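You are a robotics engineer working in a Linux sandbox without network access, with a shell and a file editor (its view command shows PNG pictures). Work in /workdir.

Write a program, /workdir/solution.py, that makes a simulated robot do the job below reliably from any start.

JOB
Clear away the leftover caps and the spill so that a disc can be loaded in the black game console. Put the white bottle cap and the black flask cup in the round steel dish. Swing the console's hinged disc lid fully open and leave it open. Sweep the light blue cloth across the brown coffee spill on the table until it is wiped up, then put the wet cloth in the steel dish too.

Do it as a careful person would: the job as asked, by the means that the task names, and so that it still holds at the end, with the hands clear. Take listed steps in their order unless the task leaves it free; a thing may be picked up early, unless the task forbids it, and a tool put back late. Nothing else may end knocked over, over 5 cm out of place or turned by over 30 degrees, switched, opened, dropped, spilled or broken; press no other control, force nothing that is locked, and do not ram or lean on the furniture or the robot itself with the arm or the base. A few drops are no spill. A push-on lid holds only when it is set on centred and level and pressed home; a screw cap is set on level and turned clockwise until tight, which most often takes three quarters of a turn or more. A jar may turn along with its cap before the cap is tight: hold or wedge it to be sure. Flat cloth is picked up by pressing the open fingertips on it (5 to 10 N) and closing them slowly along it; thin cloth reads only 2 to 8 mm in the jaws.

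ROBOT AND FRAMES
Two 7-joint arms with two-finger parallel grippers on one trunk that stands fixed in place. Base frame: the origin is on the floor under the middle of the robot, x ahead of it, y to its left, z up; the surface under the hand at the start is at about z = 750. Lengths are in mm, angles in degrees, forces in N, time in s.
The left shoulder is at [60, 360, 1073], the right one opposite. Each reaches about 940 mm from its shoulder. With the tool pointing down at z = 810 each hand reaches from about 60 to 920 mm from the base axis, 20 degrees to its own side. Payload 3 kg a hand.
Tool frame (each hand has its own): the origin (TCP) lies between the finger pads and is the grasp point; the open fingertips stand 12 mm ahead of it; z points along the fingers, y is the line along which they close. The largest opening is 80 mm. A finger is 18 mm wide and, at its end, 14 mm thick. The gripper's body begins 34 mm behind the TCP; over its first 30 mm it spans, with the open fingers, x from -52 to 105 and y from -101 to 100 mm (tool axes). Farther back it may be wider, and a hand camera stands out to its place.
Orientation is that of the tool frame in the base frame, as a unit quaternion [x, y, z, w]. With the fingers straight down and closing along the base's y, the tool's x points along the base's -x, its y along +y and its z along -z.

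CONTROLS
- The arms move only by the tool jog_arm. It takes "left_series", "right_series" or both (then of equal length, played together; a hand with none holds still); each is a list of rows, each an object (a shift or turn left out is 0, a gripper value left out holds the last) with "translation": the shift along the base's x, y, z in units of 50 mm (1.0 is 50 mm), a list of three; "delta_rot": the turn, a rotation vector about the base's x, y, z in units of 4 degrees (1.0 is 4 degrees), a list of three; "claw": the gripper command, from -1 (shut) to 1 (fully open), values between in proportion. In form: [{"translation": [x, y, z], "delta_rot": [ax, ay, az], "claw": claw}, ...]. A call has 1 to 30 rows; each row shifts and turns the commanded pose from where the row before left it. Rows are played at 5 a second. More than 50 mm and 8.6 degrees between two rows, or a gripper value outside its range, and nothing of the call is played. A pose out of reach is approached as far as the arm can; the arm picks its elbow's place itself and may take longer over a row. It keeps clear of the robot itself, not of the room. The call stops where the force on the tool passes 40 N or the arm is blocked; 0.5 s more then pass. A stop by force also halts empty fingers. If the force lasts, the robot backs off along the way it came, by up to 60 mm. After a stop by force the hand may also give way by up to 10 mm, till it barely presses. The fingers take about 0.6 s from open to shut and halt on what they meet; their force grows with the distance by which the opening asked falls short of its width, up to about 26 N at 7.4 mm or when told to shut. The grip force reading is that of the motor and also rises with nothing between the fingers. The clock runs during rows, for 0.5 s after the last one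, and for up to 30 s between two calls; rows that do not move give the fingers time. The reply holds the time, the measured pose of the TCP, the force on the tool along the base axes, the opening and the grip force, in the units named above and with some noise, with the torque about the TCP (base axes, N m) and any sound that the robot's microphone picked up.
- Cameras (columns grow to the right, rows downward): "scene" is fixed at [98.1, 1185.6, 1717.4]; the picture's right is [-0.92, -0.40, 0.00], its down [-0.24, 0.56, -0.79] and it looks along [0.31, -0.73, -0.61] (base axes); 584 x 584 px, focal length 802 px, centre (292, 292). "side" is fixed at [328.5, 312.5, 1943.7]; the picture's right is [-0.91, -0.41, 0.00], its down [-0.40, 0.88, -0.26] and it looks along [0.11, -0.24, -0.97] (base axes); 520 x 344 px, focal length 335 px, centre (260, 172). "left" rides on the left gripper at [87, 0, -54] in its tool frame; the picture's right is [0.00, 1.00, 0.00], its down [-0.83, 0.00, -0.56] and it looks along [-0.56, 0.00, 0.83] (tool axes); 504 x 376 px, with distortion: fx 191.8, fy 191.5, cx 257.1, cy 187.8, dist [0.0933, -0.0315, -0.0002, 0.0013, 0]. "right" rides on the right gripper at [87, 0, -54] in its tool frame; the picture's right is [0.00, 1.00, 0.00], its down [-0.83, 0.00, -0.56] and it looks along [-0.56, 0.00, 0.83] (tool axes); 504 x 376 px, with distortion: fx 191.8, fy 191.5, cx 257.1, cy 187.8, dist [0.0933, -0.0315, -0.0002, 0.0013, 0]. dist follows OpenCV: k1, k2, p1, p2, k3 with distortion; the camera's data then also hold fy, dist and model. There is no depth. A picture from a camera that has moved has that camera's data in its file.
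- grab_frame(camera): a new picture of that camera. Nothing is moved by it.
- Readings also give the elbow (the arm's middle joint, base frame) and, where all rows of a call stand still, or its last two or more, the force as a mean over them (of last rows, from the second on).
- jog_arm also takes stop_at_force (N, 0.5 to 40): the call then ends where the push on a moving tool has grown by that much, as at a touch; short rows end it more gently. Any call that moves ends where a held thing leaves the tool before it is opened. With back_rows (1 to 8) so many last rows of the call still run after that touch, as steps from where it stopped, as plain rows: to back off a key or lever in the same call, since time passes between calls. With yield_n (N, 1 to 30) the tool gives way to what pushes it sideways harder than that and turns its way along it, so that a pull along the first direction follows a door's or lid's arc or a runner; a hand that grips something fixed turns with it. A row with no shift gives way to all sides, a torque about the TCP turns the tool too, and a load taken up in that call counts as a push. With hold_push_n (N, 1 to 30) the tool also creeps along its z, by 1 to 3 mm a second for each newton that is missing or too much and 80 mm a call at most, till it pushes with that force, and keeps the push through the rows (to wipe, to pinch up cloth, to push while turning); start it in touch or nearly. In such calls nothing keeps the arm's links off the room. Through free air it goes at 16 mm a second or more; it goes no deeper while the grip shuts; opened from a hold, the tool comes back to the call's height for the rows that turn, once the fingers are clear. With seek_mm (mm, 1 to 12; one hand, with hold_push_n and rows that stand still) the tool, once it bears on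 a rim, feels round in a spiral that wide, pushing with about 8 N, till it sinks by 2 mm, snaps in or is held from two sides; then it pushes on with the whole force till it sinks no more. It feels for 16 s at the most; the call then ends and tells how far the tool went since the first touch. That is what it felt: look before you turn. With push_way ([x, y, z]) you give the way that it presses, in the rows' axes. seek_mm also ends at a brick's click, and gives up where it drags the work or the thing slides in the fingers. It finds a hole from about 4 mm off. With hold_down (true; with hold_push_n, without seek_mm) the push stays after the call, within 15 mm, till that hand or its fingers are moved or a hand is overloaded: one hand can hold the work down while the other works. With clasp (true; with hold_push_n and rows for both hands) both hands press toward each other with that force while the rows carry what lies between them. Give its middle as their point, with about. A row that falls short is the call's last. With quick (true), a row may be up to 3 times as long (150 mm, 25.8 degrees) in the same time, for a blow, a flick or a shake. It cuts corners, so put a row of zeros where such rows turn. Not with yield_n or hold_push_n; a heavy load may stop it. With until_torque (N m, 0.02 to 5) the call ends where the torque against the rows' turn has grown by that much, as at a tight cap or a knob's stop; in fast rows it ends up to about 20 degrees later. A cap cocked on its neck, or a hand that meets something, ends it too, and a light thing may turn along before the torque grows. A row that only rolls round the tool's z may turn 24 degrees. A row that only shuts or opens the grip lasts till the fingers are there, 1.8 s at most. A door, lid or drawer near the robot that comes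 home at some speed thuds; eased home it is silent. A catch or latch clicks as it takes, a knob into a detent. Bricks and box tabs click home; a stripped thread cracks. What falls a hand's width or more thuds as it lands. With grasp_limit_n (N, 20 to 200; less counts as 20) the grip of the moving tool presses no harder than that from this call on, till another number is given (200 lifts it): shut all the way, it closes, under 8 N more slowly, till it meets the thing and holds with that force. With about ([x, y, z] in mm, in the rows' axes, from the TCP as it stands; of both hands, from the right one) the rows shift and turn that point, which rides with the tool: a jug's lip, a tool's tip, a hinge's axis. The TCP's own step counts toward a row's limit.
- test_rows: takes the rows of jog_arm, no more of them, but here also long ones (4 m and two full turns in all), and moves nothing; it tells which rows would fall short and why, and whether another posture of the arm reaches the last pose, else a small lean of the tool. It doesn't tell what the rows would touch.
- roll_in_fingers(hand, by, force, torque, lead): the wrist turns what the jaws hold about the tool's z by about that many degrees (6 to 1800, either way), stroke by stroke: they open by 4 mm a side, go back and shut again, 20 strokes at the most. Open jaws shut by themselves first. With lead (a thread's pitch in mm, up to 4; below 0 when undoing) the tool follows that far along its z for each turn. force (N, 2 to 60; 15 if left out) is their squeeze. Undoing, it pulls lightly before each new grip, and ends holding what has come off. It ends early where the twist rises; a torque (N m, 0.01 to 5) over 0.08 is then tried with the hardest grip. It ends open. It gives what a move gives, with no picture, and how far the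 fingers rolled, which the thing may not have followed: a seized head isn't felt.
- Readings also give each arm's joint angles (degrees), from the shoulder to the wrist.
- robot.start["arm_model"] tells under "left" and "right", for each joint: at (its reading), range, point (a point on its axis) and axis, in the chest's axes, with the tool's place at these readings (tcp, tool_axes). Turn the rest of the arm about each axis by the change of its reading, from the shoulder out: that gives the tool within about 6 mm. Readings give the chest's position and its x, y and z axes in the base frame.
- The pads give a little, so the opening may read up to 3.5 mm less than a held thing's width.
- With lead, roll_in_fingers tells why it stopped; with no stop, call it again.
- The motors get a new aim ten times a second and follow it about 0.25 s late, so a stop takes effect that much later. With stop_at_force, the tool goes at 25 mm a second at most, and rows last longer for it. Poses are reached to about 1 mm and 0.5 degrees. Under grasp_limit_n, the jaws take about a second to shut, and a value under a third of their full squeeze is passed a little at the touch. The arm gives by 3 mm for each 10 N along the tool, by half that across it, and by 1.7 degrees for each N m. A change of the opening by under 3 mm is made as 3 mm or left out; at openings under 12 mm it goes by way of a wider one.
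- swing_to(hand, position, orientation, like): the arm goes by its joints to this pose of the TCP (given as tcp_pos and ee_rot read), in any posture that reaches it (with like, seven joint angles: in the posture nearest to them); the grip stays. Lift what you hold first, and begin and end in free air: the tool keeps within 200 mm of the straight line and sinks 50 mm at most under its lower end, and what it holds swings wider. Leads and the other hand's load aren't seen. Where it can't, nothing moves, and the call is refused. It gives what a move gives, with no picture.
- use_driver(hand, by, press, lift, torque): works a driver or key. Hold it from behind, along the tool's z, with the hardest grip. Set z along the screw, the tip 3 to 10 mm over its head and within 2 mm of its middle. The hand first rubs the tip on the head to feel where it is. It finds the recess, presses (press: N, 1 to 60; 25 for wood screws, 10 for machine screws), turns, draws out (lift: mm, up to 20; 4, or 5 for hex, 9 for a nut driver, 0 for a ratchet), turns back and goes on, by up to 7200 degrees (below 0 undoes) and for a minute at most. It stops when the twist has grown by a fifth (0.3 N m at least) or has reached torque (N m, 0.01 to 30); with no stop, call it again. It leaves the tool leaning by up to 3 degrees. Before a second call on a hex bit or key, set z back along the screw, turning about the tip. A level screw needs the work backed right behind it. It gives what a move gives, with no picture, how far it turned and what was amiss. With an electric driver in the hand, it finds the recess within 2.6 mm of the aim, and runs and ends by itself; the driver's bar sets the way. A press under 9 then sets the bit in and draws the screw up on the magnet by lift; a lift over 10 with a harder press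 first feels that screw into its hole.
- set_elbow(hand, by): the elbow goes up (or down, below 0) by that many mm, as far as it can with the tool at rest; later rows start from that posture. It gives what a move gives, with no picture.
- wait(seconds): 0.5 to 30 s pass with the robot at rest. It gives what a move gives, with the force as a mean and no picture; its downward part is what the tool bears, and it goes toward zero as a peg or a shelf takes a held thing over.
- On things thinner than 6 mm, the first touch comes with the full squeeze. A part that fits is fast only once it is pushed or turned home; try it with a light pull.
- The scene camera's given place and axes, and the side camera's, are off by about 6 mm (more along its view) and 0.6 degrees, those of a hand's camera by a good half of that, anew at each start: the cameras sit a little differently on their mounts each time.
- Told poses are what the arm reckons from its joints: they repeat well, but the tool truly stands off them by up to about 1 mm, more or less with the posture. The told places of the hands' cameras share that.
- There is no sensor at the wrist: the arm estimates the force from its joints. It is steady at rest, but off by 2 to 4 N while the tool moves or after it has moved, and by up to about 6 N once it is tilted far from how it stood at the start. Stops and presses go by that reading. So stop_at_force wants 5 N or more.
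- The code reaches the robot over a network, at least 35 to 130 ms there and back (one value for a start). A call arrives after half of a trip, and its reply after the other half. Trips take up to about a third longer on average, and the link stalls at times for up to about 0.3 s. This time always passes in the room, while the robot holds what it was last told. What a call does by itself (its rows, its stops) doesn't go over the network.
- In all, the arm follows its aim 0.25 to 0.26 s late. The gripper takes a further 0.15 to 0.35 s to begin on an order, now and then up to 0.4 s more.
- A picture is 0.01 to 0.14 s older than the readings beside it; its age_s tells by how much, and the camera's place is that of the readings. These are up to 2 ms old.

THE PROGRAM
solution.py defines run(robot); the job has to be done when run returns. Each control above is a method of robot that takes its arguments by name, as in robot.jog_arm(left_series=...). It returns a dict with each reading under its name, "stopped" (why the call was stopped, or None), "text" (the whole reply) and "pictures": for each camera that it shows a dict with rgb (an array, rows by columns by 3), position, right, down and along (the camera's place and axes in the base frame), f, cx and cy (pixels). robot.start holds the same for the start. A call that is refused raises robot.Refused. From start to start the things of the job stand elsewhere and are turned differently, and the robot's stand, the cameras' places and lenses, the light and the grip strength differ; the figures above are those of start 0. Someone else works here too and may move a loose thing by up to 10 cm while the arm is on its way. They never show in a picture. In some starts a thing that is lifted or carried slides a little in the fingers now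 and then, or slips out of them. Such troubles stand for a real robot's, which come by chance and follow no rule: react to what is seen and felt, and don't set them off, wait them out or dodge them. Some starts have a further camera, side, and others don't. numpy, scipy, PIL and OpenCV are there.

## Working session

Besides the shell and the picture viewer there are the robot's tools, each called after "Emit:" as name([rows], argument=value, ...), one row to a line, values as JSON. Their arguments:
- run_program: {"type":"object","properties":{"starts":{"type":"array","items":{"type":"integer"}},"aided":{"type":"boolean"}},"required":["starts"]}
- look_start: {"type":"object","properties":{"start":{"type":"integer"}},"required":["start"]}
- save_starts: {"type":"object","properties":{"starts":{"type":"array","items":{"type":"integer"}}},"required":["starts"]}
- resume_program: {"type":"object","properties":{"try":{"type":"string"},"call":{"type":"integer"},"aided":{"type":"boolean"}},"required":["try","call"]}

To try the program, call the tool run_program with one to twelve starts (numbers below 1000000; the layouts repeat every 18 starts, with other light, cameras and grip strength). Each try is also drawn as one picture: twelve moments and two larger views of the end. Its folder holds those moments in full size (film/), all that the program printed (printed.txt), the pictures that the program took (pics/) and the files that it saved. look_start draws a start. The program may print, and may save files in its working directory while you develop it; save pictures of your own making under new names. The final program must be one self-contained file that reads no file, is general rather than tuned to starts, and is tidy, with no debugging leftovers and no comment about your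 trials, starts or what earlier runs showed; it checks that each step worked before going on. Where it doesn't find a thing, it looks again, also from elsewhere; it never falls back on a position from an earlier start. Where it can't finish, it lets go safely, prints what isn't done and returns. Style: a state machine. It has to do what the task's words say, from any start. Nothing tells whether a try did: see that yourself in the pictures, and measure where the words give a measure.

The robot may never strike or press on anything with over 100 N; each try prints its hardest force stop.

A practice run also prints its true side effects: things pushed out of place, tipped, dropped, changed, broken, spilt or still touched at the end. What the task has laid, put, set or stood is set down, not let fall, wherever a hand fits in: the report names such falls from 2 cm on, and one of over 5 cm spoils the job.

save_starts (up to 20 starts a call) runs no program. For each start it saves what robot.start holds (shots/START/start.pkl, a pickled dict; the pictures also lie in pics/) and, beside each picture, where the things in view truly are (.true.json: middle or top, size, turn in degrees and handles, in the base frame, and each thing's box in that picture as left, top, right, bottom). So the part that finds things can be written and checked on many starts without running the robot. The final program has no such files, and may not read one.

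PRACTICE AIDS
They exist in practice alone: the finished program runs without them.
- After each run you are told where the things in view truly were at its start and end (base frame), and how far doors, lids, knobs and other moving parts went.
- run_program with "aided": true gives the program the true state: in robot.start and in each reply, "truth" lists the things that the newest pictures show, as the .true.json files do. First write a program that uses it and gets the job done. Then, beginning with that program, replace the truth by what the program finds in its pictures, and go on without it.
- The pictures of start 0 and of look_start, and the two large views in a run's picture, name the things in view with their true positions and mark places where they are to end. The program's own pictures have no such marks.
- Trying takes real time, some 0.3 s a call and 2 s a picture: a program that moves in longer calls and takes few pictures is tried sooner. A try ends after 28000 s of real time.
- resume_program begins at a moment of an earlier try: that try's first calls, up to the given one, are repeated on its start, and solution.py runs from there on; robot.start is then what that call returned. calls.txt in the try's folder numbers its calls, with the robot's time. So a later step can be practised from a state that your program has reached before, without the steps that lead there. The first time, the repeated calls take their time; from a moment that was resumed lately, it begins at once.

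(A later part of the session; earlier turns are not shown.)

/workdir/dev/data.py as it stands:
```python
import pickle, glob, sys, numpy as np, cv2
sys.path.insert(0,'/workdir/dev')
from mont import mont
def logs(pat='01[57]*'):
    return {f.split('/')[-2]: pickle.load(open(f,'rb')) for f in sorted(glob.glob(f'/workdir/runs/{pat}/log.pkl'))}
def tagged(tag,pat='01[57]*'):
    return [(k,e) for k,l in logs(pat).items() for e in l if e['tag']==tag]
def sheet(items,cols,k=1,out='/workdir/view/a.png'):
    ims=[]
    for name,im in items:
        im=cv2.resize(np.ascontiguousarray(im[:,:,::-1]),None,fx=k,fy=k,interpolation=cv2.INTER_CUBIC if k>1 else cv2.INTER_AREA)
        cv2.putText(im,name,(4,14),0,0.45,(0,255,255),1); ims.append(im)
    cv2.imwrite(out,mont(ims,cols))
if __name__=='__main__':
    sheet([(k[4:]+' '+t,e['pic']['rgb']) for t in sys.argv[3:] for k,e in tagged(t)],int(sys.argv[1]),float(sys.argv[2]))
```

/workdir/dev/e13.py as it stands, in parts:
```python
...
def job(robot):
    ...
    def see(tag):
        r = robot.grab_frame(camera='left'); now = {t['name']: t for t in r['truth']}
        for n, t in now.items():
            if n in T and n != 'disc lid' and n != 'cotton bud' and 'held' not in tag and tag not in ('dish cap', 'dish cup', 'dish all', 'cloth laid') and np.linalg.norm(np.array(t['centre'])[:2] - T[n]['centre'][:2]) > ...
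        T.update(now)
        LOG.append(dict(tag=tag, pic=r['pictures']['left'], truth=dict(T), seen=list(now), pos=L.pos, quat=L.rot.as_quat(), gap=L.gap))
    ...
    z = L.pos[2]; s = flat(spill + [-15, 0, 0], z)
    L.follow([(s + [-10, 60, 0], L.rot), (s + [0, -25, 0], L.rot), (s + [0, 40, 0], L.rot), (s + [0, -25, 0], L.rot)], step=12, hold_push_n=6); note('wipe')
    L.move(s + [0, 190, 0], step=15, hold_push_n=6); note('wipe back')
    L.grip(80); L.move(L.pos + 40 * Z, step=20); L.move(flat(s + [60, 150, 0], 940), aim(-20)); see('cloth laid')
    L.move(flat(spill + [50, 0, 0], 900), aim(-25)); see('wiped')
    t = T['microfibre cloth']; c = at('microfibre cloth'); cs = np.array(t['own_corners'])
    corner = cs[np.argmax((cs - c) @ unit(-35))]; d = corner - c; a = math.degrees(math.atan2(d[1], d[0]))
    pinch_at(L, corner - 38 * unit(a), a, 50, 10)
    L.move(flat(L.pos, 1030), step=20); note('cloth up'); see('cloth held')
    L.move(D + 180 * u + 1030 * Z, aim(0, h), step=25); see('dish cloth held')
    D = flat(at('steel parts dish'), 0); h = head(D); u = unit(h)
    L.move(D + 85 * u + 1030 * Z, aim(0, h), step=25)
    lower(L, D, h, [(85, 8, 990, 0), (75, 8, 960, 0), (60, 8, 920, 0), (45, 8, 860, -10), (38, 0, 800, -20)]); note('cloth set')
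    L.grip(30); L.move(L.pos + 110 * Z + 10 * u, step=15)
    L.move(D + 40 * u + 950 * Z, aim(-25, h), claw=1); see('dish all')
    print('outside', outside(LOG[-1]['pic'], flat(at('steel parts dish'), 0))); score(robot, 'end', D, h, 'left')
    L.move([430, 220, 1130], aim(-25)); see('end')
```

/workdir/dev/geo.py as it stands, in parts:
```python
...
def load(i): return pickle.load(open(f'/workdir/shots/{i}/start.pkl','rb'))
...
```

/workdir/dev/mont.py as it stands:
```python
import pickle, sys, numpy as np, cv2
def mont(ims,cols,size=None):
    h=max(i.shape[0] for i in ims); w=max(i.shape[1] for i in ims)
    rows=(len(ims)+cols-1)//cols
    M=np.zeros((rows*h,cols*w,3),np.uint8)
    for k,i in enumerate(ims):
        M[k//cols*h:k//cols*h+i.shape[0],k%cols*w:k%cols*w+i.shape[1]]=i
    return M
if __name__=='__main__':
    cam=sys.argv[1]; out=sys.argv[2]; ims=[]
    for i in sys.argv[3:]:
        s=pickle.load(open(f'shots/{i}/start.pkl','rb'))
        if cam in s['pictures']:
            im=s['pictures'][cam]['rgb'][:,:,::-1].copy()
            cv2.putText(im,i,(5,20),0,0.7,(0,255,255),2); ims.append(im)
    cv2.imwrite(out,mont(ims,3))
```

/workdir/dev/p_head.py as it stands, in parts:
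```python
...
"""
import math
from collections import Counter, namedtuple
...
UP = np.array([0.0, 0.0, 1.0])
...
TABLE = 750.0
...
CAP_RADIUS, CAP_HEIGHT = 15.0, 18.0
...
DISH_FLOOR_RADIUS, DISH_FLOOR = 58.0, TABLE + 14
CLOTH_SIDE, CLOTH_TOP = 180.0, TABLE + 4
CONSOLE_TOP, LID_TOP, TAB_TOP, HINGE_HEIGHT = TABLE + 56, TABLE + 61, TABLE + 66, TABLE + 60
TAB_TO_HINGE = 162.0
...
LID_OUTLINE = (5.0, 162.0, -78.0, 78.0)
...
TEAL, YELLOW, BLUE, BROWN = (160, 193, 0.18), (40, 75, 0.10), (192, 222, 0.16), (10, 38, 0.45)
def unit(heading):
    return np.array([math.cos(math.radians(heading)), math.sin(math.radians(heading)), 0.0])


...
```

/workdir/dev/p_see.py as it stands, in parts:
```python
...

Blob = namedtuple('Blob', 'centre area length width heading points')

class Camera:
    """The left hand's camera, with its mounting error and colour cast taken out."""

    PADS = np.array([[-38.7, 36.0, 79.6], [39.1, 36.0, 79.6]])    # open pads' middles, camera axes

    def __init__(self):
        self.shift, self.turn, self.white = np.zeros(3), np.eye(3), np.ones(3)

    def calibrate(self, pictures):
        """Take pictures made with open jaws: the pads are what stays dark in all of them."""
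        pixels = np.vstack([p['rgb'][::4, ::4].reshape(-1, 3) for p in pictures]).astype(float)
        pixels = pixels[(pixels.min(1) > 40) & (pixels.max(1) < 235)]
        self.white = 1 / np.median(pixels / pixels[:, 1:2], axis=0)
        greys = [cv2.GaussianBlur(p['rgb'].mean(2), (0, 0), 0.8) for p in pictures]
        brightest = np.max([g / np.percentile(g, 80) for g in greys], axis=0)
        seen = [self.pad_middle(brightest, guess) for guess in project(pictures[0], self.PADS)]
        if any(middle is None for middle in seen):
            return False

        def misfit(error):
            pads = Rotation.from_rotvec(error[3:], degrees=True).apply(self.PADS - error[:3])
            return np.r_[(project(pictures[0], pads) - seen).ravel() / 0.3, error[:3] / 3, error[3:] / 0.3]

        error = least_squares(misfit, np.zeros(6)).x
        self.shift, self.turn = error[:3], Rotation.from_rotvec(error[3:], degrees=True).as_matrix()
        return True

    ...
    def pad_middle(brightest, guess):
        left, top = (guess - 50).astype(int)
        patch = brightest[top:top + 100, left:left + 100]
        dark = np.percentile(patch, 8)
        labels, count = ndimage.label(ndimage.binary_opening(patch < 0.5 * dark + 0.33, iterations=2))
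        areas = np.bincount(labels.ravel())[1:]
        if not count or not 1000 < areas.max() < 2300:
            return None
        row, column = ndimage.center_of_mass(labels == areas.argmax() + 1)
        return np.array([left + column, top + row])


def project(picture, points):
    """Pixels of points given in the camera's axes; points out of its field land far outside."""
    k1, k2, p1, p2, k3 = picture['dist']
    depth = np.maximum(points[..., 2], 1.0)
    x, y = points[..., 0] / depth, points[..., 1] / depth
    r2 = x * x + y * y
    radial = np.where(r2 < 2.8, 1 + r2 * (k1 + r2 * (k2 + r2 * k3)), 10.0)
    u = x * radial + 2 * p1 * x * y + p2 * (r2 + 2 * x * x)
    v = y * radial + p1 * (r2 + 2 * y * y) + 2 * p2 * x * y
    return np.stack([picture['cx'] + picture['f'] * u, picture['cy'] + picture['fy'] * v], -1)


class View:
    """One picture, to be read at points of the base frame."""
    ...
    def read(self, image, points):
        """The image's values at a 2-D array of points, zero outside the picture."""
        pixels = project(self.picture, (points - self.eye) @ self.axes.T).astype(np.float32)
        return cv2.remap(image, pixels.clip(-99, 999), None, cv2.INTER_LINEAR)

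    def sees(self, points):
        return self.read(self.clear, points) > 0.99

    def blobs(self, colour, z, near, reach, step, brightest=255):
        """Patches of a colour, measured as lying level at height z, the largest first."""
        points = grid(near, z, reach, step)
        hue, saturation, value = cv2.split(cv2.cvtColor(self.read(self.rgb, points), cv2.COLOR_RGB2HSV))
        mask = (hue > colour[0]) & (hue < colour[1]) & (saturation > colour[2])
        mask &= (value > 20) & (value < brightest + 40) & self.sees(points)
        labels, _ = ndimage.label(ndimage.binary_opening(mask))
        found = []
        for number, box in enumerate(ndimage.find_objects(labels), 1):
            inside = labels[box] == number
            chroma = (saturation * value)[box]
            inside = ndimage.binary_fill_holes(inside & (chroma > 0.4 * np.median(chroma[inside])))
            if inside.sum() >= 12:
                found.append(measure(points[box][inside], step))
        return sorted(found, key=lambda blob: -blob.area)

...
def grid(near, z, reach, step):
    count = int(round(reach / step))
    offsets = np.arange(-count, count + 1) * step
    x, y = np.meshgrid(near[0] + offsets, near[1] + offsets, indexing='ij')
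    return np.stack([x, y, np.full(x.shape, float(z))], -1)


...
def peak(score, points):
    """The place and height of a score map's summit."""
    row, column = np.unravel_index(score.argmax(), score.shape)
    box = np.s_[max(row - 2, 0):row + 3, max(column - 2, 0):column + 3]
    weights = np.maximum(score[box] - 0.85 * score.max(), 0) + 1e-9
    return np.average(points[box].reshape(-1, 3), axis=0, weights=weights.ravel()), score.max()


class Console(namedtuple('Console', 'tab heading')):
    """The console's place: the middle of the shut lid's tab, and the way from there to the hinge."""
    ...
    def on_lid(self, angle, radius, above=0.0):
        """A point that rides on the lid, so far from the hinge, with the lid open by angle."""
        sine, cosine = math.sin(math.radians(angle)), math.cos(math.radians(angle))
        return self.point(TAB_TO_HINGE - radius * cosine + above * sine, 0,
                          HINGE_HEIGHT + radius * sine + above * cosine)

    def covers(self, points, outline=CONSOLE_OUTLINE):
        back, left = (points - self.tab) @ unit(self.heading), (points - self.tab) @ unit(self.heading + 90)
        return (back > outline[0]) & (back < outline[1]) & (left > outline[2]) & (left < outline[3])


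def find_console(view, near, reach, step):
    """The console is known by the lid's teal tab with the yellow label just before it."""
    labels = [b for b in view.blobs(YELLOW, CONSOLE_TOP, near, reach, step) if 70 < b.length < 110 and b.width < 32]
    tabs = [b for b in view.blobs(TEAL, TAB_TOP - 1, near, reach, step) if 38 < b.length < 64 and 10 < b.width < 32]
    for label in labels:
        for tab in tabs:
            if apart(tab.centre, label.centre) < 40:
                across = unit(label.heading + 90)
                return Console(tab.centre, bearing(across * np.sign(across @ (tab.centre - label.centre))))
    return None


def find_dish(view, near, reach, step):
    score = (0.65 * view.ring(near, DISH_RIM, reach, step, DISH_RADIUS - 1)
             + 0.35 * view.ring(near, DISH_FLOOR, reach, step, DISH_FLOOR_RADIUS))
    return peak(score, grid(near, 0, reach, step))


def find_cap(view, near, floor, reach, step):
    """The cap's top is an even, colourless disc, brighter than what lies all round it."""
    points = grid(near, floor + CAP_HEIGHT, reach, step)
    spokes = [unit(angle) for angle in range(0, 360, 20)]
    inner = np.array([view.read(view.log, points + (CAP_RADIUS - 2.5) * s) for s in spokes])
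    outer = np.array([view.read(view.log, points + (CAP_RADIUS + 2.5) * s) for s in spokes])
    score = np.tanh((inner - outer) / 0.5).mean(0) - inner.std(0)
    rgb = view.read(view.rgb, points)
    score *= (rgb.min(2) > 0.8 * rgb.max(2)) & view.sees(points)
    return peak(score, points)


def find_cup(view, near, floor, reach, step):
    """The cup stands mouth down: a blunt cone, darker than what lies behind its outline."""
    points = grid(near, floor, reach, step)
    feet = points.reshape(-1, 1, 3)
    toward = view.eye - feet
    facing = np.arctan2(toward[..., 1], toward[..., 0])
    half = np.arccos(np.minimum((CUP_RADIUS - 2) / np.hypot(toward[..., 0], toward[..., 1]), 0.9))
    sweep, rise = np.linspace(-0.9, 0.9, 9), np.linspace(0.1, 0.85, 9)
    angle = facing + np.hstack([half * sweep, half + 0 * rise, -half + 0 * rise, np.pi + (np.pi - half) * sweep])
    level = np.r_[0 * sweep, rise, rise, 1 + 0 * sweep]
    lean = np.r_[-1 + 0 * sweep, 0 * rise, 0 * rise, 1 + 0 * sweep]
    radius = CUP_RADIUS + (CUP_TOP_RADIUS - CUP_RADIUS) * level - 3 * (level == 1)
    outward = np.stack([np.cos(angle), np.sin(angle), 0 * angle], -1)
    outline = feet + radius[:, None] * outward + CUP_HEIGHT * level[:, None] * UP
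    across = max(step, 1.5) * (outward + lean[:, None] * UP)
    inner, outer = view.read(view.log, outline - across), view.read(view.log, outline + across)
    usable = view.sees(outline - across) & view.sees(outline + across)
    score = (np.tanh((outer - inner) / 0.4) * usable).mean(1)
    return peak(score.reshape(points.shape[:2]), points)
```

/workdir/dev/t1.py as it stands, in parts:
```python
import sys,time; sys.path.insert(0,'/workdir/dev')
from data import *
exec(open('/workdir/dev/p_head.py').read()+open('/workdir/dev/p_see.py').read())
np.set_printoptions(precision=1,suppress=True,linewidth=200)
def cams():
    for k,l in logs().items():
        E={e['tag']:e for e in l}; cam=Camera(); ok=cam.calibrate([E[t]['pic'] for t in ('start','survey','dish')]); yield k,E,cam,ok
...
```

View /workdir/view/a.png

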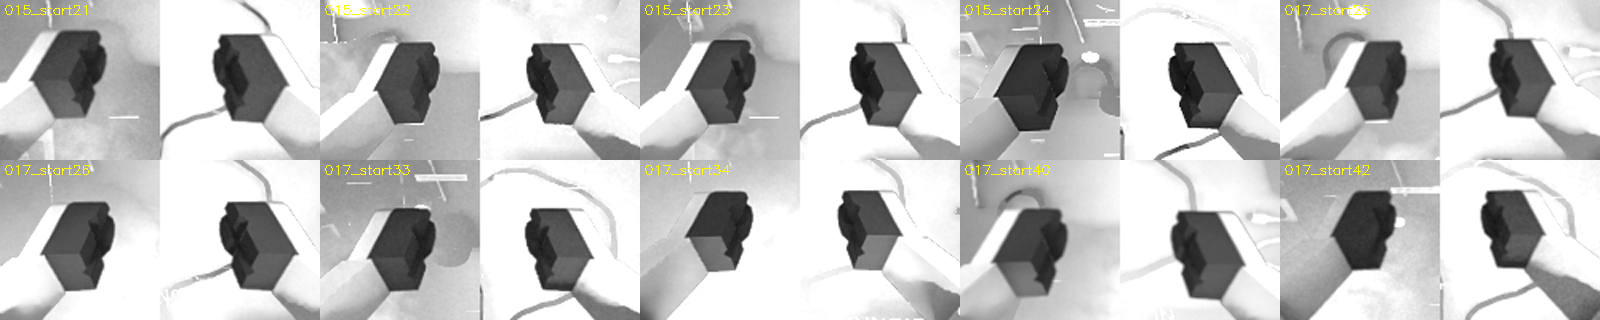

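```bash
cd /workdir; python3 - <<'EOF'
s=open('dev/p_see.py').read()
s=s.replace("""        dark = np.percentile(patch, 8)
        labels, count = ndimage.label(ndimage.binary_opening(patch < 0.5 * dark + 0.33, iterations=2))""","""        dark = patch < np.percentile(patch, [8, 25]).mean()
        labels, count = ndimage.label(ndimage.binary_opening(dark, iterations=2))""").replace("1000 < areas.max() < 2300","800 < areas.max() < 2300").replace("TAB_TOP - 1,","TAB_TOP + 1,")
open('dev/p_see.py','w').write(s)
import sys; sys.path.insert(0,'/workdir/dev')
from data import *
ok=lambda k:k[9:] not in('22','24')
sheet([(k[9:]+' '+t,e['pic']['rgb'][a:a+240,142:372]) for t,a in (('cloth laid',10),('cloth held',20),('dish all',50)) for k,e in tagged(t) if ok(k)],8,1)
EOF
python3 dev/t1.py | cut -c1-190
```

```text
1.766354016019247e-16
21 True [0.5 3.9 2.9] | sur [8.6 0.1] 0.4| con [ 6.4 -1.7] 0.5| tab [ 5.7 -1.5] 0.4| dish [6.5 2.6] 0.54| dish [-0.4 -0.3] 0.62| cap [ 2.1 -1.8] 0.82| cap [ 1.8 -0.4] 0.91| cup [ 2.1 -1.3] 0
22 True [-0.5 -1.5 -4.4] | sur [ 8.1 -2. ] 0.5| con [7.5 0.3] -0.0| tab [7.3 1.1] -0.1| dish [0.9 1.6] 0.62| dish [2.4 1.7] 0.47| cap [ 2.4 -0. ] 0.75| cap [2.7 1.9] 0.90| cup [ 2.3 -1. ] 0.
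23 True [-0.4 -0.1 -1.5] | sur [ 4.1 -0.2] 0.3| con [ 5.  -0.1] 0.5| tab [4.7 0.4] 0.4| dish [0.5 0.9] 0.61| dish [-1.4  0.7] 0.63| cap [0.4 0.2] 0.88| cap [1.  1.6] 0.91| cup [-0.3 -0.2] 0.
24 True [0.6 0.2 0.8] | sur [10.8 -1.9] 0.8| con [ 6.5 -0.9] 0.3| tab [ 6.9 -0.4] 0.1| dish [ 6.3 -0.5] 0.61| dish [ 2.5 -3. ] 0.58| cap [ 2.1 -1.2] 0.86| cap [3.1 0.4] 0.91| cup [ 1.2 -1.9]
25 True [-2.1 -1.3 -6.3] | sur [ 9.  -1.2] 0.7| con [ 6.9 -1.3] -0.1| tab [ 6.1 -1.4] 0.0| dish [7.2 8. ] 0.58| dish [ 1.1 -3.3] 0.61| cap [ 2.  -1.6] 0.78| cap [ 1.5 -0.3] 0.91| cup [ 2.4 -
26 True [-1.6  1.1  2.3] | sur [6.9 0. ] 0.6| con [ 5.1 -0.7] 0.0| tab [4.2 0.3] 0.1| dish [ 2.8 -1.5] 0.72| dish [ 1.7 -1.2] 0.62| cap [ 0.6 -0.6] 0.86| cap [1.2 0.8] 0.92| cup [ 0.2 -1. ] 
33 True [-0.7 -2.7 -0.8] | sur [1.7 1.4] 2.2| con [ 5.6 -5.2] 1.5| tab [ 5.6 -4.9] 1.3| dish [ 5.4 -8.4] 0.59| dish [-2.9 -3.7] 0.61| cap [ 1.9 -4.1] 0.83| cap [ 2.2 -1.6] 0.93| cup [-2.1 -4
34 True [ 1.7  1.7 -4.9] | sur [7.3 1.2] -0.1| con [6.9 0.3] 0.1| tab [6.6 0.1] 0.2| dish [ 4.  -0.6] 0.79| dish [ 3.6 -0.6] 0.60| cap [2.  0.1] 0.85| cap [2.6 0.6] 0.91| cup [ 1.5 -0.3] 0.8
40 True [ 0.5 -0.5  1.4] | sur [6.3 0.7] 0.7| con [ 5.4 -2.2] 1.2| tab [ 4.7 -2.5] 0.7| dish [ 6.7 -4.9] 0.61| dish [-1.2 -2.5] 0.60| cap [ 1.4 -1.8] 0.77| cap [ 1.8 -0.3] 0.91| cup [-0.2 -1
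42 True [ 0.7  1.7 -4.9] | sur [2.5 0.2] 1.0| con [4.  0.2] 0.0| tab [4.4 0.3] 0.1| dish [0.8 4.6] 0.58| dish [0.5 0.8] 0.61| cap [-0.5  0.5] 0.86| cap [1.2 1.6] 0.93| cup [-1.1 -0.5] 0.85| 
```

View /workdir/view/a.png

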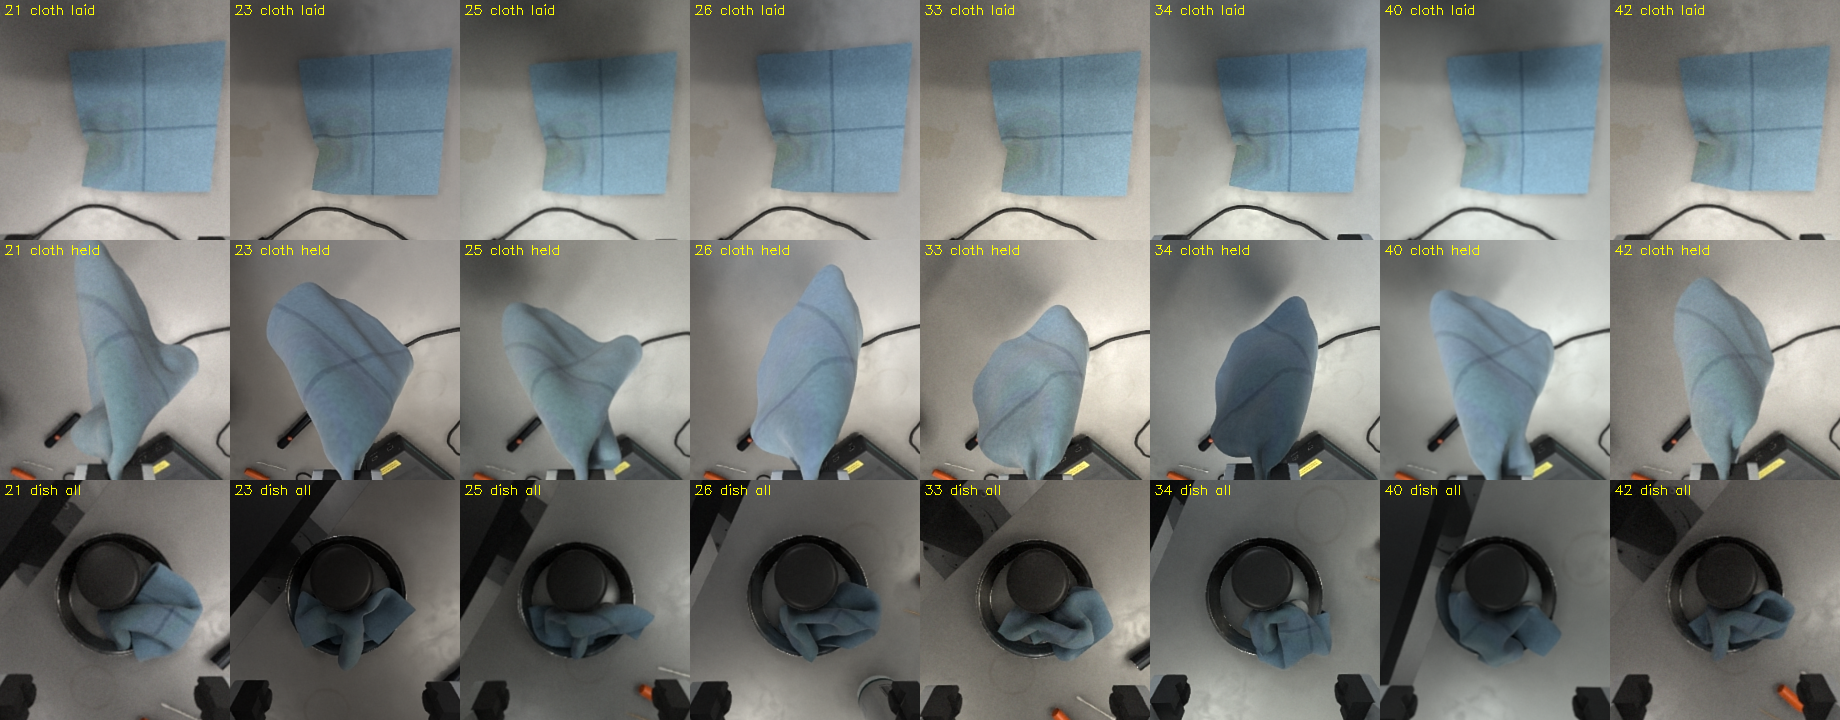

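```bash
cd /workdir; python3 - <<'EOF'
import sys; sys.path.insert(0,'dev')
from geo import *
p=load(0)['pictures']['left']
uv=np.array([(157.6,250),(179.6,250),(183.6,263.6),(182.6,274.6),(177.2,286.6),(172.6,301.2),(154.6,302.2),(141,280.6)])
K=np.array([[p['f'],0,p['cx']],[0,p['fy'],p['cy']],[0,0,1]])
xy=cv2.undistortPoints(uv[:,None],K,np.array(p['dist']))[:,0]*(79.6+1.5)+[-0.4,-0.1]
print(xy.round(1).tolist())
s=open('dev/p_see.py').read()
a=s.index("    PADS = np"); b=s.index("def project(")
pts=', '.join(f'({-x+0.2:.1f}, {y:.1f})' for x,y in xy)
s=s[:a]+'''    # Outline of one open finger pad in the camera's axes; the other pad mirrors it.
    PAD = np.array([%s])
    PAD_DEPTH = 79.6

    def __init__(self):
        self.shift, self.turn, self.white = np.zeros(3), np.eye(3), np.ones(3)

    def calibrate(self, pictures):
        """Fit the dark pads' outline to pictures taken with open jaws; tell whether it fits."""
        pixels = np.vstack([p['rgb'][::4, ::4].reshape(-1, 3) for p in pictures]).astype(float)
        pixels = pixels[(pixels.min(1) > 40) & (pixels.max(1) < 235)]
        self.white = 1 / np.median(pixels / pixels[:, 1:2], axis=0)

        greys = [cv2.GaussianBlur(p['rgb'].mean(2), (0, 0), 0.8) for p in pictures]
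        image = np.log(np.max([g / np.percentile(g, 80) for g in greys], axis=0) + 0.1)
        sides = np.roll(self.PAD, -1, axis=0) - self.PAD
        normals = sides[:, ::-1] * [-1, 1] / np.linalg.norm(sides, axis=1)[:, None]
        bands = []
        for offset in (-0.6, 0.6):
            band = np.vstack([self.PAD + part * sides + offset * normals for part in np.linspace(0.1, 0.9, 6)])
            band = np.c_[band, np.full(len(band), self.PAD_DEPTH)]
            bands.append(np.vstack([band, band * [-1, 1, 1]]))

        def misfit(error):
            turn = Rotation.from_euler('z', error[3], degrees=True).as_matrix()
            uv = project(pictures[0], (np.array(bands) - error[:3]) @ turn.T)
            inner, outer = ndimage.map_coordinates(image, [uv[..., 1], uv[..., 0]], order=1)
            return 0.005 * error[3] ** 2 - np.tanh((outer - inner) / 0.8).mean()

        guesses = itertools.product(np.arange(-8, 9), np.arange(-8, 9), np.arange(-12, 13, 3), [0])
        guess = np.array(min(guesses, key=misfit), float)
        fit = minimize(misfit, guess, method='Nelder-Mead',
                       options={'initial_simplex': np.vstack([guess, guess + 0.7 * np.eye(4)]), 'xatol': 0.02})
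        self.shift, self.turn = fit.x[:3], Rotation.from_euler('z', fit.x[3], degrees=True).as_matrix()
        self.fit = -fit.fun
        return -fit.fun > 0.3


''' % pts + s[b:]
open('dev/p_see.py','w').write(s)
h=open('dev/p_head.py').read().replace('import math','import itertools\nimport math').replace('least_squares','minimize')
open('dev/p_head.py','w').write(h)
EOF
cat > dev/t2.py <<'EOF'
exec(open('/workdir/dev/t1.py').read().split("if __name__")[0])
np.set_printoptions(precision=2)
BA={'21':[0.28,4.51,2.53,.53],'22':[-.8,-1.1,-4.89,.19],'23':[-.51,-.12,-1.34,.35],'24':[.13,.7,.34,-.16],'25':[-2.26,-.7,-6.47,-.68],'26':[-1.45,1.34,2.4,-.16],'33':[.2,-2.46,-3.45,.05],'40':[.46,-.12,1.09,.22],'42':[.79,1.25,-4.7,.02]}
for k,E,cam,ok in cams():
    t=time.time(); c1=Camera(); c1.calibrate([E['survey']['pic']]); t=time.time()-t
    print(k,cam.shift,round(Rotation.from_matrix(cam.turn).as_rotvec(degrees=True)[2],2),round(cam.fit,2),BA.get(k[9:]),'single',c1.shift-cam.shift,round(c1.fit,2),round(t,1))
EOF
python3 dev/t2.py; python3 dev/t1.py | cut -c1-230
```

```text
[[-41.4, 25.5], [-32.5, 25.7], [-30.8, 31.3], [-31.1, 35.7], [-33.2, 40.5], [-34.9, 46.2], [-42.0, 46.4], [-47.6, 37.7]]
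015_start21 [-0.06  3.56  3.14] 0.56 0.77 [0.28, 4.51, 2.53, 0.53] single [-0.04  0.18  0.17] 0.72 0.3
015_start22 [-0.84 -1.42 -3.98] 0.1 0.77 [-0.8, -1.1, -4.89, 0.19] single [-0.05  0.07 -0.07] 0.72 0.3
015_start23 [-0.84  0.03 -1.04] 0.3 0.8 [-0.51, -0.12, -1.34, 0.35] single [ 0.02  0.   -0.01] 0.71 0.3
015_start24 [0.67 0.16 1.05] -0.41 0.84 [0.13, 0.7, 0.34, -0.16] single [0.01 0.03 0.09] 0.82 0.3
017_start25 [-1.85 -1.16 -5.7 ] -0.62 0.74 [-2.26, -0.7, -6.47, -0.68] single [ 0.   -0.   -0.06] 0.69 0.3
017_start26 [-1.62  1.05  2.71] -0.18 0.83 [-1.45, 1.34, 2.4, -0.16] single [-0.05 -0.   -0.  ] 0.7 0.3
017_start33 [ 0.05 -2.47 -2.97] -0.08 0.82 [0.2, -2.46, -3.45, 0.05] single [0.01 0.08 0.14] 0.79 0.3
017_start34 [ 1.55  1.53 -4.56] -0.16 0.77 None single [-0.09  0.17  0.05] 0.68 0.2
017_start40 [ 0.15 -1.22  2.03] 0.31 0.75 [0.46, -0.12, 1.09, 0.22] single [-0.11  0.03 -0.02] 0.7 0.2
017_start42 [ 0.66  1.77 -4.75] -0.23 0.78 [0.79, 1.25, -4.7, 0.02] single [-0.02 -0.    0.06] 0.73 0.2
1.766354016019247e-16
21 True [-0.1  3.6  3.1] | sur [7.6 0.8] -0.5| con [ 6.  -0.5] 0.2| tab [ 5.3 -0.6] 0.2| dish [5.  6.1] 0.55| dish [0.  0.9] 0.63| cap [ 1.3 -0.4] 0.85| cap [ 1.3 -0.2] 0.91| cup [ 1.  -0.9] 0.85| cup [-1.7 -0.2] 0.91 0.7
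22 True [-0.8 -1.4 -4. ] | sur [ 8.1 -1.9] 0.9| con [ 7.6 -0.3] -0.0| tab [7.5 0.6] -0.2| dish [2.  0.7] 0.62| dish [2.8 1. ] 0.47| cap [ 2.8 -0.3] 0.76| cap [2.9 1.6] 0.90| cup [ 2.3 -1. ] 0.85| cup [1.2 0.7] 0.92 0.4
23 True [-0.8  0.  -1. ] | sur [4.1 0.3] -0.0| con [5.2 0.1] 0.1| tab [4.8 0.5] 0.3| dish [0.7 2. ] 0.60| dish [-0.7  0.7] 0.62| cap [0.5 0.6] 0.89| cap [1.2 1.6] 0.92| cup [-0.2  0.2] 0.85| cup [-1.   1.9] 0.92 0.5
24 True [0.7 0.2 1. ] | sur [10.6 -3.8] 0.8| con [ 6.6 -1.2] -0.2| tab [ 6.9 -0.8] -0.1| dish [ 5.8 -1. ] 0.61| dish [ 1.6 -3.3] 0.58| cap [ 2.  -1.8] 0.85| cap [2.9 0.3] 0.91| cup [ 1.2 -2.7] 0.85| cup [0.5 0.4] 0.92 0.5
25 True [-1.9 -1.2 -5.7] | sur [ 8.6 -2.4] 0.3| con [ 7.  -1.5] -0.4| tab [ 6.3 -1.5] -0.2| dish [6.2 5.8] 0.57| dish [ 0.8 -3.4] 0.61| cap [ 2.  -1.9] 0.77| cap [ 1.6 -0.4] 0.91| cup [ 2.2 -2.7] 0.83| cup [ 0.5 -1.5] 0.92 0.6
26 True [-1.6  1.1  2.7] | sur [ 6.1 -0.5] -0.1| con [ 5.1 -0.8] 0.0| tab [4.3 0.2] 0.2| dish [ 2.2 -0.7] 0.71| dish [ 1.6 -1.2] 0.62| cap [ 0.5 -0.7] 0.86| cap [0.9 0.7] 0.92| cup [ 0.3 -1.1] 0.86| cup [-1.   0.6] 0.92 0.5
33 True [ 0.1 -2.5 -3. ] | sur [ 6.  -0.6] -0.8| con [ 6.  -0.3] 0.0| tab [ 5.4 -0.2] 0.0| dish [1.7 0.3] 0.59| dish [ 1.  -0.5] 0.60| cap [ 1.3 -0.3] 0.86| cap [1.9 1.3] 0.92| cup [ 0.1 -1. ] 0.87| cup [-0.2  0.1] 0.91 0.5
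34 True [ 1.5  1.5 -4.6] | sur [6.  0.1] -0.4| con [ 6.1 -0.1] 0.0| tab [ 6.3 -0.1] 0.2| dish [ 2.7 -0.9] 0.79| dish [3.2 0.1] 0.59| cap [ 1.4 -0.1] 0.87| cap [2.3 0.3] 0.92| cup [ 0.5 -1. ] 0.86| cup [-0.2 -0.3] 0.92 0.5
40 True [ 0.1 -1.2  2. ] | sur [4.  1.1] -0.6| con [5. 0.] 0.4| tab [ 4.2 -0.8] 0.2| dish [2.1 5.5] 0.58| dish [ 0.4 -1.1] 0.60| cap [0.  0.1] 0.74| cap [0.7 0.4] 0.91| cup [-1.5 -0.3] 0.84| cup [-1.7  0. ] 0.91 0.5
42 True [ 0.7  1.8 -4.7] | sur [ 1.9 -1.3] 0.4| con [ 3.9 -0.1] -0.1| tab [4.3 0.3] -0.2| dish [0.  4.5] 0.58| dish [0.2 0.8] 0.61| cap [-0.8  0.2] 0.86| cap [1.1 1.4] 0.93| cup [-1.4 -1. ] 0.85| cup [-1.7  1.1] 0.89 0.5
```

```bash
cd /workdir; python3 - <<'EOF'
s=open('dev/p_see.py').read()
a=s.index("    def calibrate("); b=s.index("        sides = np.roll")
s=s[:a]+'''    def calibrate(self, picture):
        """Fit the dark pads' outline to a picture taken with open jaws; tell whether it fits."""
        pixels = picture['rgb'][::3, ::3].reshape(-1, 3).astype(float)
        pixels = pixels[(pixels.min(1) > 30) & (pixels.max(1) < 235)]
        self.white = 1 / np.median(pixels / pixels[:, 1:2], axis=0)

        grey = cv2.GaussianBlur(picture['rgb'].mean(2), (0, 0), 0.8)
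        image = np.log(grey / np.percentile(grey, 80) + 0.1)
'''+s[b:]
s=s.replace("project(pictures[0],","project(picture,").replace("        self.fit = -fit.fun\n","").replace("return -fit.fun > 0.3","return -fit.fun > 0.45")
s=s.replace("def find_cap(view, near, floor, reach, step):","def find_cap(view, feet):").replace("    points = grid(near, floor + CAP_HEIGHT, reach, step)\n    spokes","    points = feet + CAP_HEIGHT * UP\n    spokes").replace("""view.sees(points)
    return peak(score, points)""","""view.sees(points)
    return peak(score, feet)""")
s=s.replace("def find_cup(view, near, floor, reach, step):","def find_cup(view, points, step):").replace("    points = grid(near, floor, reach, step)\n    feet","    feet")
s=s.replace("def blobs(self, colour, z, near, reach, step, brightest=255):","def blobs(self, colour, z, near, reach, step):").replace("(value > 20) & (value < brightest + 40) & self.sees(points)","(value > 20) & self.sees(points)")
s=s.replace("Blob = namedtuple('Blob', 'centre area length width heading points')","Blob = namedtuple('Blob', 'centre area length width heading points')")
s+='''def find_cloth(view, near, reach, step):
    """The cloth is the largest light blue patch on the table, flat or crumpled."""
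    for blob in view.blobs(BLUE, CLOTH_TOP, near, reach, step):
        rgb = np.median(view.read(view.rgb, blob.points[None, ::7])[0], axis=0)
        if 4000 < blob.area < 45000 and blob.length < 300 and 0.2 < 1 - rgb[0] / rgb[2] < 0.5:
            return blob
    return None


def find_spill(view, near, reach, step, least_area):
    """Coffee is brown: of the hue of orange things, but darker than the table round it."""
    for blob in view.blobs(BROWN, TABLE, near, reach, step):
        red = np.median(view.read(view.rgb, blob.points[None])[0, :, 0])
        table = np.percentile(view.read(view.grey, grid(blob.centre, TABLE, 60, 4)), 70)
        if least_area < blob.area < 12000 and red < 0.8 * table:
            return blob
    return None


def lid_angle(view, console):
    """How far the lid stands open, told by where on its arc the teal tab shows; None if nowhere."""
    angles = np.arange(-8, 116)
    across = np.arange(-18, 19, 4)[:, None] * unit(console.heading + 90)
    points = np.array([console.on_lid(angle, TAB_TO_HINGE + 2, 4) + across for angle in angles])
    hue, saturation, _ = cv2.split(cv2.cvtColor(view.read(view.rgb, points), cv2.COLOR_RGB2HSV))
    teal = ((hue > TEAL[0]) & (hue < TEAL[1]) & (saturation > TEAL[2])).mean(1) > 0.6
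    return float(np.median(angles[teal])) if teal.any() else None


'''
open('dev/p_see.py','w').write(s)
EOF
cat > dev/t1.py <<'EOF'
import sys,time; sys.path.insert(0,'/workdir/dev')
from data import *
exec(open('/workdir/dev/p_head.py').read()+open('/workdir/dev/p_see.py').read())
np.set_printoptions(precision=1,suppress=True,linewidth=200)
def cams():
    for k,l in logs().items():
        E={e['tag']:e for e in l}; cam=Camera(); ok=cam.calibrate(E['survey']['pic']); yield k,E,cam,ok
def V(E,t,cam): return View(E[t]['pic'],cam,E[t]['gap'])
def tr(E,t,n): return np.array(E[t]['truth'][n]['centre'],float)
def con(E): return Console(np.array(E['survey']['truth']['disc lid']['handles'][0])+[4.,0,2],0)
def floors(E,near,reach,step,dish=None):
    p=grid(near,TABLE,reach,step); c=con(E); p[c.covers(p),2]=CONSOLE_TOP; p[c.covers(p,LID_OUTLINE),2]=LID_TOP
    D=tr(E,'survey','steel parts dish'); p[np.hypot(p[...,0]-D[0],p[...,1]-D[1])<62,2]=DISH_FLOOR
    return p
EOF
cat > dev/t3.py <<'EOF'
exec(open('/workdir/dev/t1.py').read())
for k,E,cam,ok in cams():
    if k[9:] in('22','24'): continue
    s=k[9:]; c=con(E); D=tr(E,'survey','steel parts dish')
    for t in('dish cap held','dish cap','dish cup held','dish cup','dish cloth held','dish all'):
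        p,q=find_dish(V(E,t,cam),D,120,2); s+=f' {(p-tr(E,t,"steel parts dish"))[:2]}{q:.2f}'
    s+=' neg %.2f %.2f %.2f'%(find_dish(V(E,'survey',cam),[500,500],250,3)[1],find_dish(V(E,'console',cam),c.tab,250,3)[1],find_dish(V(E,'cloth',cam),[450,450],200,3)[1])
    print(s); s='   cap'
    p,q=find_cap(V(E,'dish cap',cam),floors(E,D,70,1)); s+=f' {(p-tr(E,"dish cap","bottle cap"))[:2]}{q:.2f}'
    p,q=find_cap(V(E,'dish cup',cam),floors(E,D,70,1)); s+=f' {(p-tr(E,"dish cup","bottle cap"))[:2]}{q:.2f}'
    s+=' neg'+''.join(' %.2f'%find_cap(V(E,t,cam),floors(E,n,r,2))[1] for t,n,r in(('dish',D,150),('tab',c.tab,200),('end',[500,150],300),('spill',[450,200],200)))
    s+=' cup'
    for t in('dish cup','dish all'):
        p,q=find_cup(V(E,t,cam),floors(E,D,50,1.5),1.5); s+=f' {(p-tr(E,t,"flask cup"))[:2]}{q:.2f}'
    s+=' neg'+''.join(' %.2f'%find_cup(V(E,t,cam),floors(E,n,r,4),4)[1] for t,n,r in(('dish',D,150),('tab',c.tab,200),('survey',[400,150],250),('spill',[450,200],200)))
    print(s); s='   lid '+str([lid_angle(V(E,t,cam),c) for t in('console','tab','lid 65','lid open','end')])
    for t in('survey','cloth','cloth laid'):
        b=find_cloth(V(E,t,cam),[500,300],450,3); s+=f' {(b.centre-tr(E,t,"microfibre cloth"))[:2]} {b.area:.0f}'
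    s+=' end '+str((lambda b:b and (b.centre,b.area))(find_cloth(V(E,'end',cam),[500,300],450,3)))
    for t in('survey','spill','wiped','end'):
        b=find_spill(V(E,t,cam),[500,200],350,2,100); s+=' None' if b is None else f' {(b.centre-c.tab)[:2]} {b.area:.0f}'
    print(s)
EOF
python3 dev/t3.py
```

```text
21 [ 0.4 -0.9]0.66 [0.9 0.7]0.59 [-1.3  1.9]0.40 [1.6 0.6]0.68 [12.1 -1. ]0.09 [-4.3 -1.9]0.45 neg 0.30 0.38 0.28
   cap [ 2.  -0.8]0.72 [ 2.7 -0.4]0.64 neg 0.43 0.39 0.30 0.76 cup [ 4.4 -1.9]0.52 [ 9.4 -2.5]0.57 neg 0.53 0.62 0.75 0.80
   lid [2.0, 1.0, None, 87.5, None] [0.4 2. ] 33111 [ 1.2 -0.4] 33219 [-0.8  4.2] 31095 end (array([376.8,  55.3, 754. ]), 9441) [-304.6   27.2] 1376 [-304.8   26. ] 1616 None None
23 [0.5 0. ]0.67 [-0.1  1. ]0.62 [-2.   2.1]0.51 [0.3 1.3]0.68 [-1.7 -0.8]0.26 [2.4 1.3]0.44 neg 0.30 0.39 0.28
   cap [ 0.4 -0.2]0.78 [ 0.3 -1.3]0.70 neg 0.44 0.50 0.39 0.83 cup [ 2.5 -4.2]0.48 [ 7.5 -3.5]0.46 neg 0.48 0.48 0.73 0.81
   lid [1.0, 1.0, None, 87.5, None] [-2.   0.6] 32724 [0.1 1.1] 33174 [-2.7  6.2] 30141 end (array([322.1,  55.8, 754. ]), 10458) [-306.6   25.7] 1508 [-305.   27.] 1640 None None
25 [ 1.2 -1.4]0.68 [ 1.3 -3.6]0.62 [-0.3 -2.4]0.51 [-0.1 -0.7]0.70 [ -3.7 -18.8]0.19 [ 2.  -0.9]0.57 neg 0.30 0.40 0.28
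   cap [ 0.5 -3.3]0.75 [ 2.  -3.6]0.61 neg 0.42 0.42 0.26 0.29 cup [ 1.9 -6.1]0.58 [ 2.5 -8. ]0.47 neg 0.49 0.53 0.45 0.81
   lid [3.0, 1.0, None, 87.0, None] [ 3.6 -2.1] 32688 [ 2.9 -1.5] 32733 [1.6 2.1] 30375 end (array([ 354.2, -101.8,  754. ]), 7380) [-302.8   24.4] 1352 [-304.2   25.3] 1568 None None
26 [ 1.5 -1.6]0.58 [ 1.5 -2.6]0.59 [ 0.3 -1.1]0.45 [0.1 0.8]0.73 [  6.1 -11. ]0.18 [ 1.6 -0.5]0.51 neg 0.30 0.38 0.27
   cap [-0.3 -1.4]0.90 [ 1.2 -1.1]0.84 neg 0.48 0.41 0.27 0.27 cup [ 1.6 -4. ]0.61 [ 4.  -8.5]0.33 neg 0.27 0.61 0.72 0.81
   lid [1.5, 0.5, None, 87.0, None] [0.  0.9] 32643 [-0.8 -0.5] 33111 [-4.  6.] 29799 end None [-305.7   26. ] 1484 [-305.4   26.2] 1640 None None
33 [ 1.2 -0.2]0.67 [ 1.7 -1.1]0.60 [-0.1  0.1]0.56 [0.1 0.9]0.69 [  6.3 -11.4]0.16 [-2.3  1.8]0.51 neg 0.23 0.38 0.28
   cap [ 1.2 -1.2]0.74 [ 2.1 -1.2]0.69 neg 0.46 0.44 0.28 0.73 cup [ 3.3 -3.5]0.44 [ 33.8 -47.8]0.24 neg 0.54 0.60 0.47 0.81
   lid [2.0, 1.0, None, 87.0, None] [0.5 0.2] 32679 [0.8 0.2] 33030 [-1.1  4.7] 30168 end (array([430. ,  76.7, 754. ]), 8271) [-305.2   26.1] 1480 [-305.    26.9] 1616 None None
34 [ 3.  -0.4]0.61 [ 3.5 -0.9]0.60 [ 1.5 -1.3]0.46 [0.5 1.4]0.76 [ 1.1 -1.4]0.33 [-0.3  0.6]0.59 neg 0.30 0.38 0.31
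   cap [ 0.6 -0.4]0.91 [ 1.1 -0.5]0.85 neg 0.38 0.50 0.27 0.28 cup [ 3.4 -3.8]0.60 [ 5. -6.]0.51 neg 0.31 0.61 0.75 0.81
   lid [2.5, 1.5, None, 88.0, None] [0.2 0.7] 32499 [ 1.2 -0.3] 32841 [-2.   5.9] 29205 end None [-304.8   26.2] 1536 [-303.9   26.2] 1620 None None
40 [ 0.4 -0.4]0.56 [ 1.7 -2.2]0.57 [-0.6 -1.7]0.44 [0.  1.6]0.72 [ 7.4 -8. ]0.25 [0.4 0. ]0.54 neg 0.31 0.40 0.27
   cap [-0.8 -1.3]0.87 [ 0.5 -1.1]0.82 neg 0.40 0.44 0.30 0.27 cup [ 0.4 -5.1]0.56 [ 2.3 -9. ]0.27 neg 0.44 0.56 0.45 0.81
   lid [1.0, 0.5, None, 86.5, None] [-2.4  1.4] 33003 [-0.5  0.2] 33111 [-3.2  4.9] 30492 end None [-306.9   26.9] 1336 [-306.5   26.6] 1564 None None
42 [0.1 0.4]0.64 [-0.1  1.1]0.61 [-1.8  2.9]0.52 [-1.4  3.4]0.67 [ 3.4 -8.5]0.18 [-0.3  2.9]0.46 neg 0.26 0.40 0.30
   cap [0.2 0.9]0.73 [0.5 1.1]0.66 neg 0.42 0.44 0.29 0.78 cup [ 1.6 -1.7]0.63 [ 4.  -6.7]0.45 neg 0.56 0.60 0.48 0.81
   lid [0.0, 0.5, None, 88.5, None] [-1.1 -0.4] 32616 [-0.9  0.1] 32958 [-4.6  5.9] 29736 end (array([409.8,   4. , 754. ]), 7254) [-307.2   25.8] 1368 [-306.3   27.4] 1572 None None
```

```bash
cd /workdir; cat > dev/t3.py <<'EOF'
exec(open('/workdir/dev/t1.py').read())
items=[]
for k,E,cam,ok in list(cams())[4:8]:
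    c=con(E)
    for t,n,r in(('tab',c.tab,200),('survey',[400,150],250),('spill',[450,200],200)):
        v=V(E,t,cam); p,q=find_cup(v,floors(E,n,r,4),4); im=E[t]['pic']['rgb'].copy()
        for z,rad in((0,37),(66,33)):
            P=np.array([p+rad*unit(a)+z*UP for a in range(0,360,10)]); uv=project(v.picture,(P-v.eye)@v.axes.T)
            cv2.polylines(im,[uv.astype('i4')],True,(255,0,0))
        items.append((f'{k[9:]} {t} {q:.2f} {p}',im))
sheet(items,3,0.8)
EOF
python3 dev/t3.py
```

```text
(no output)
```

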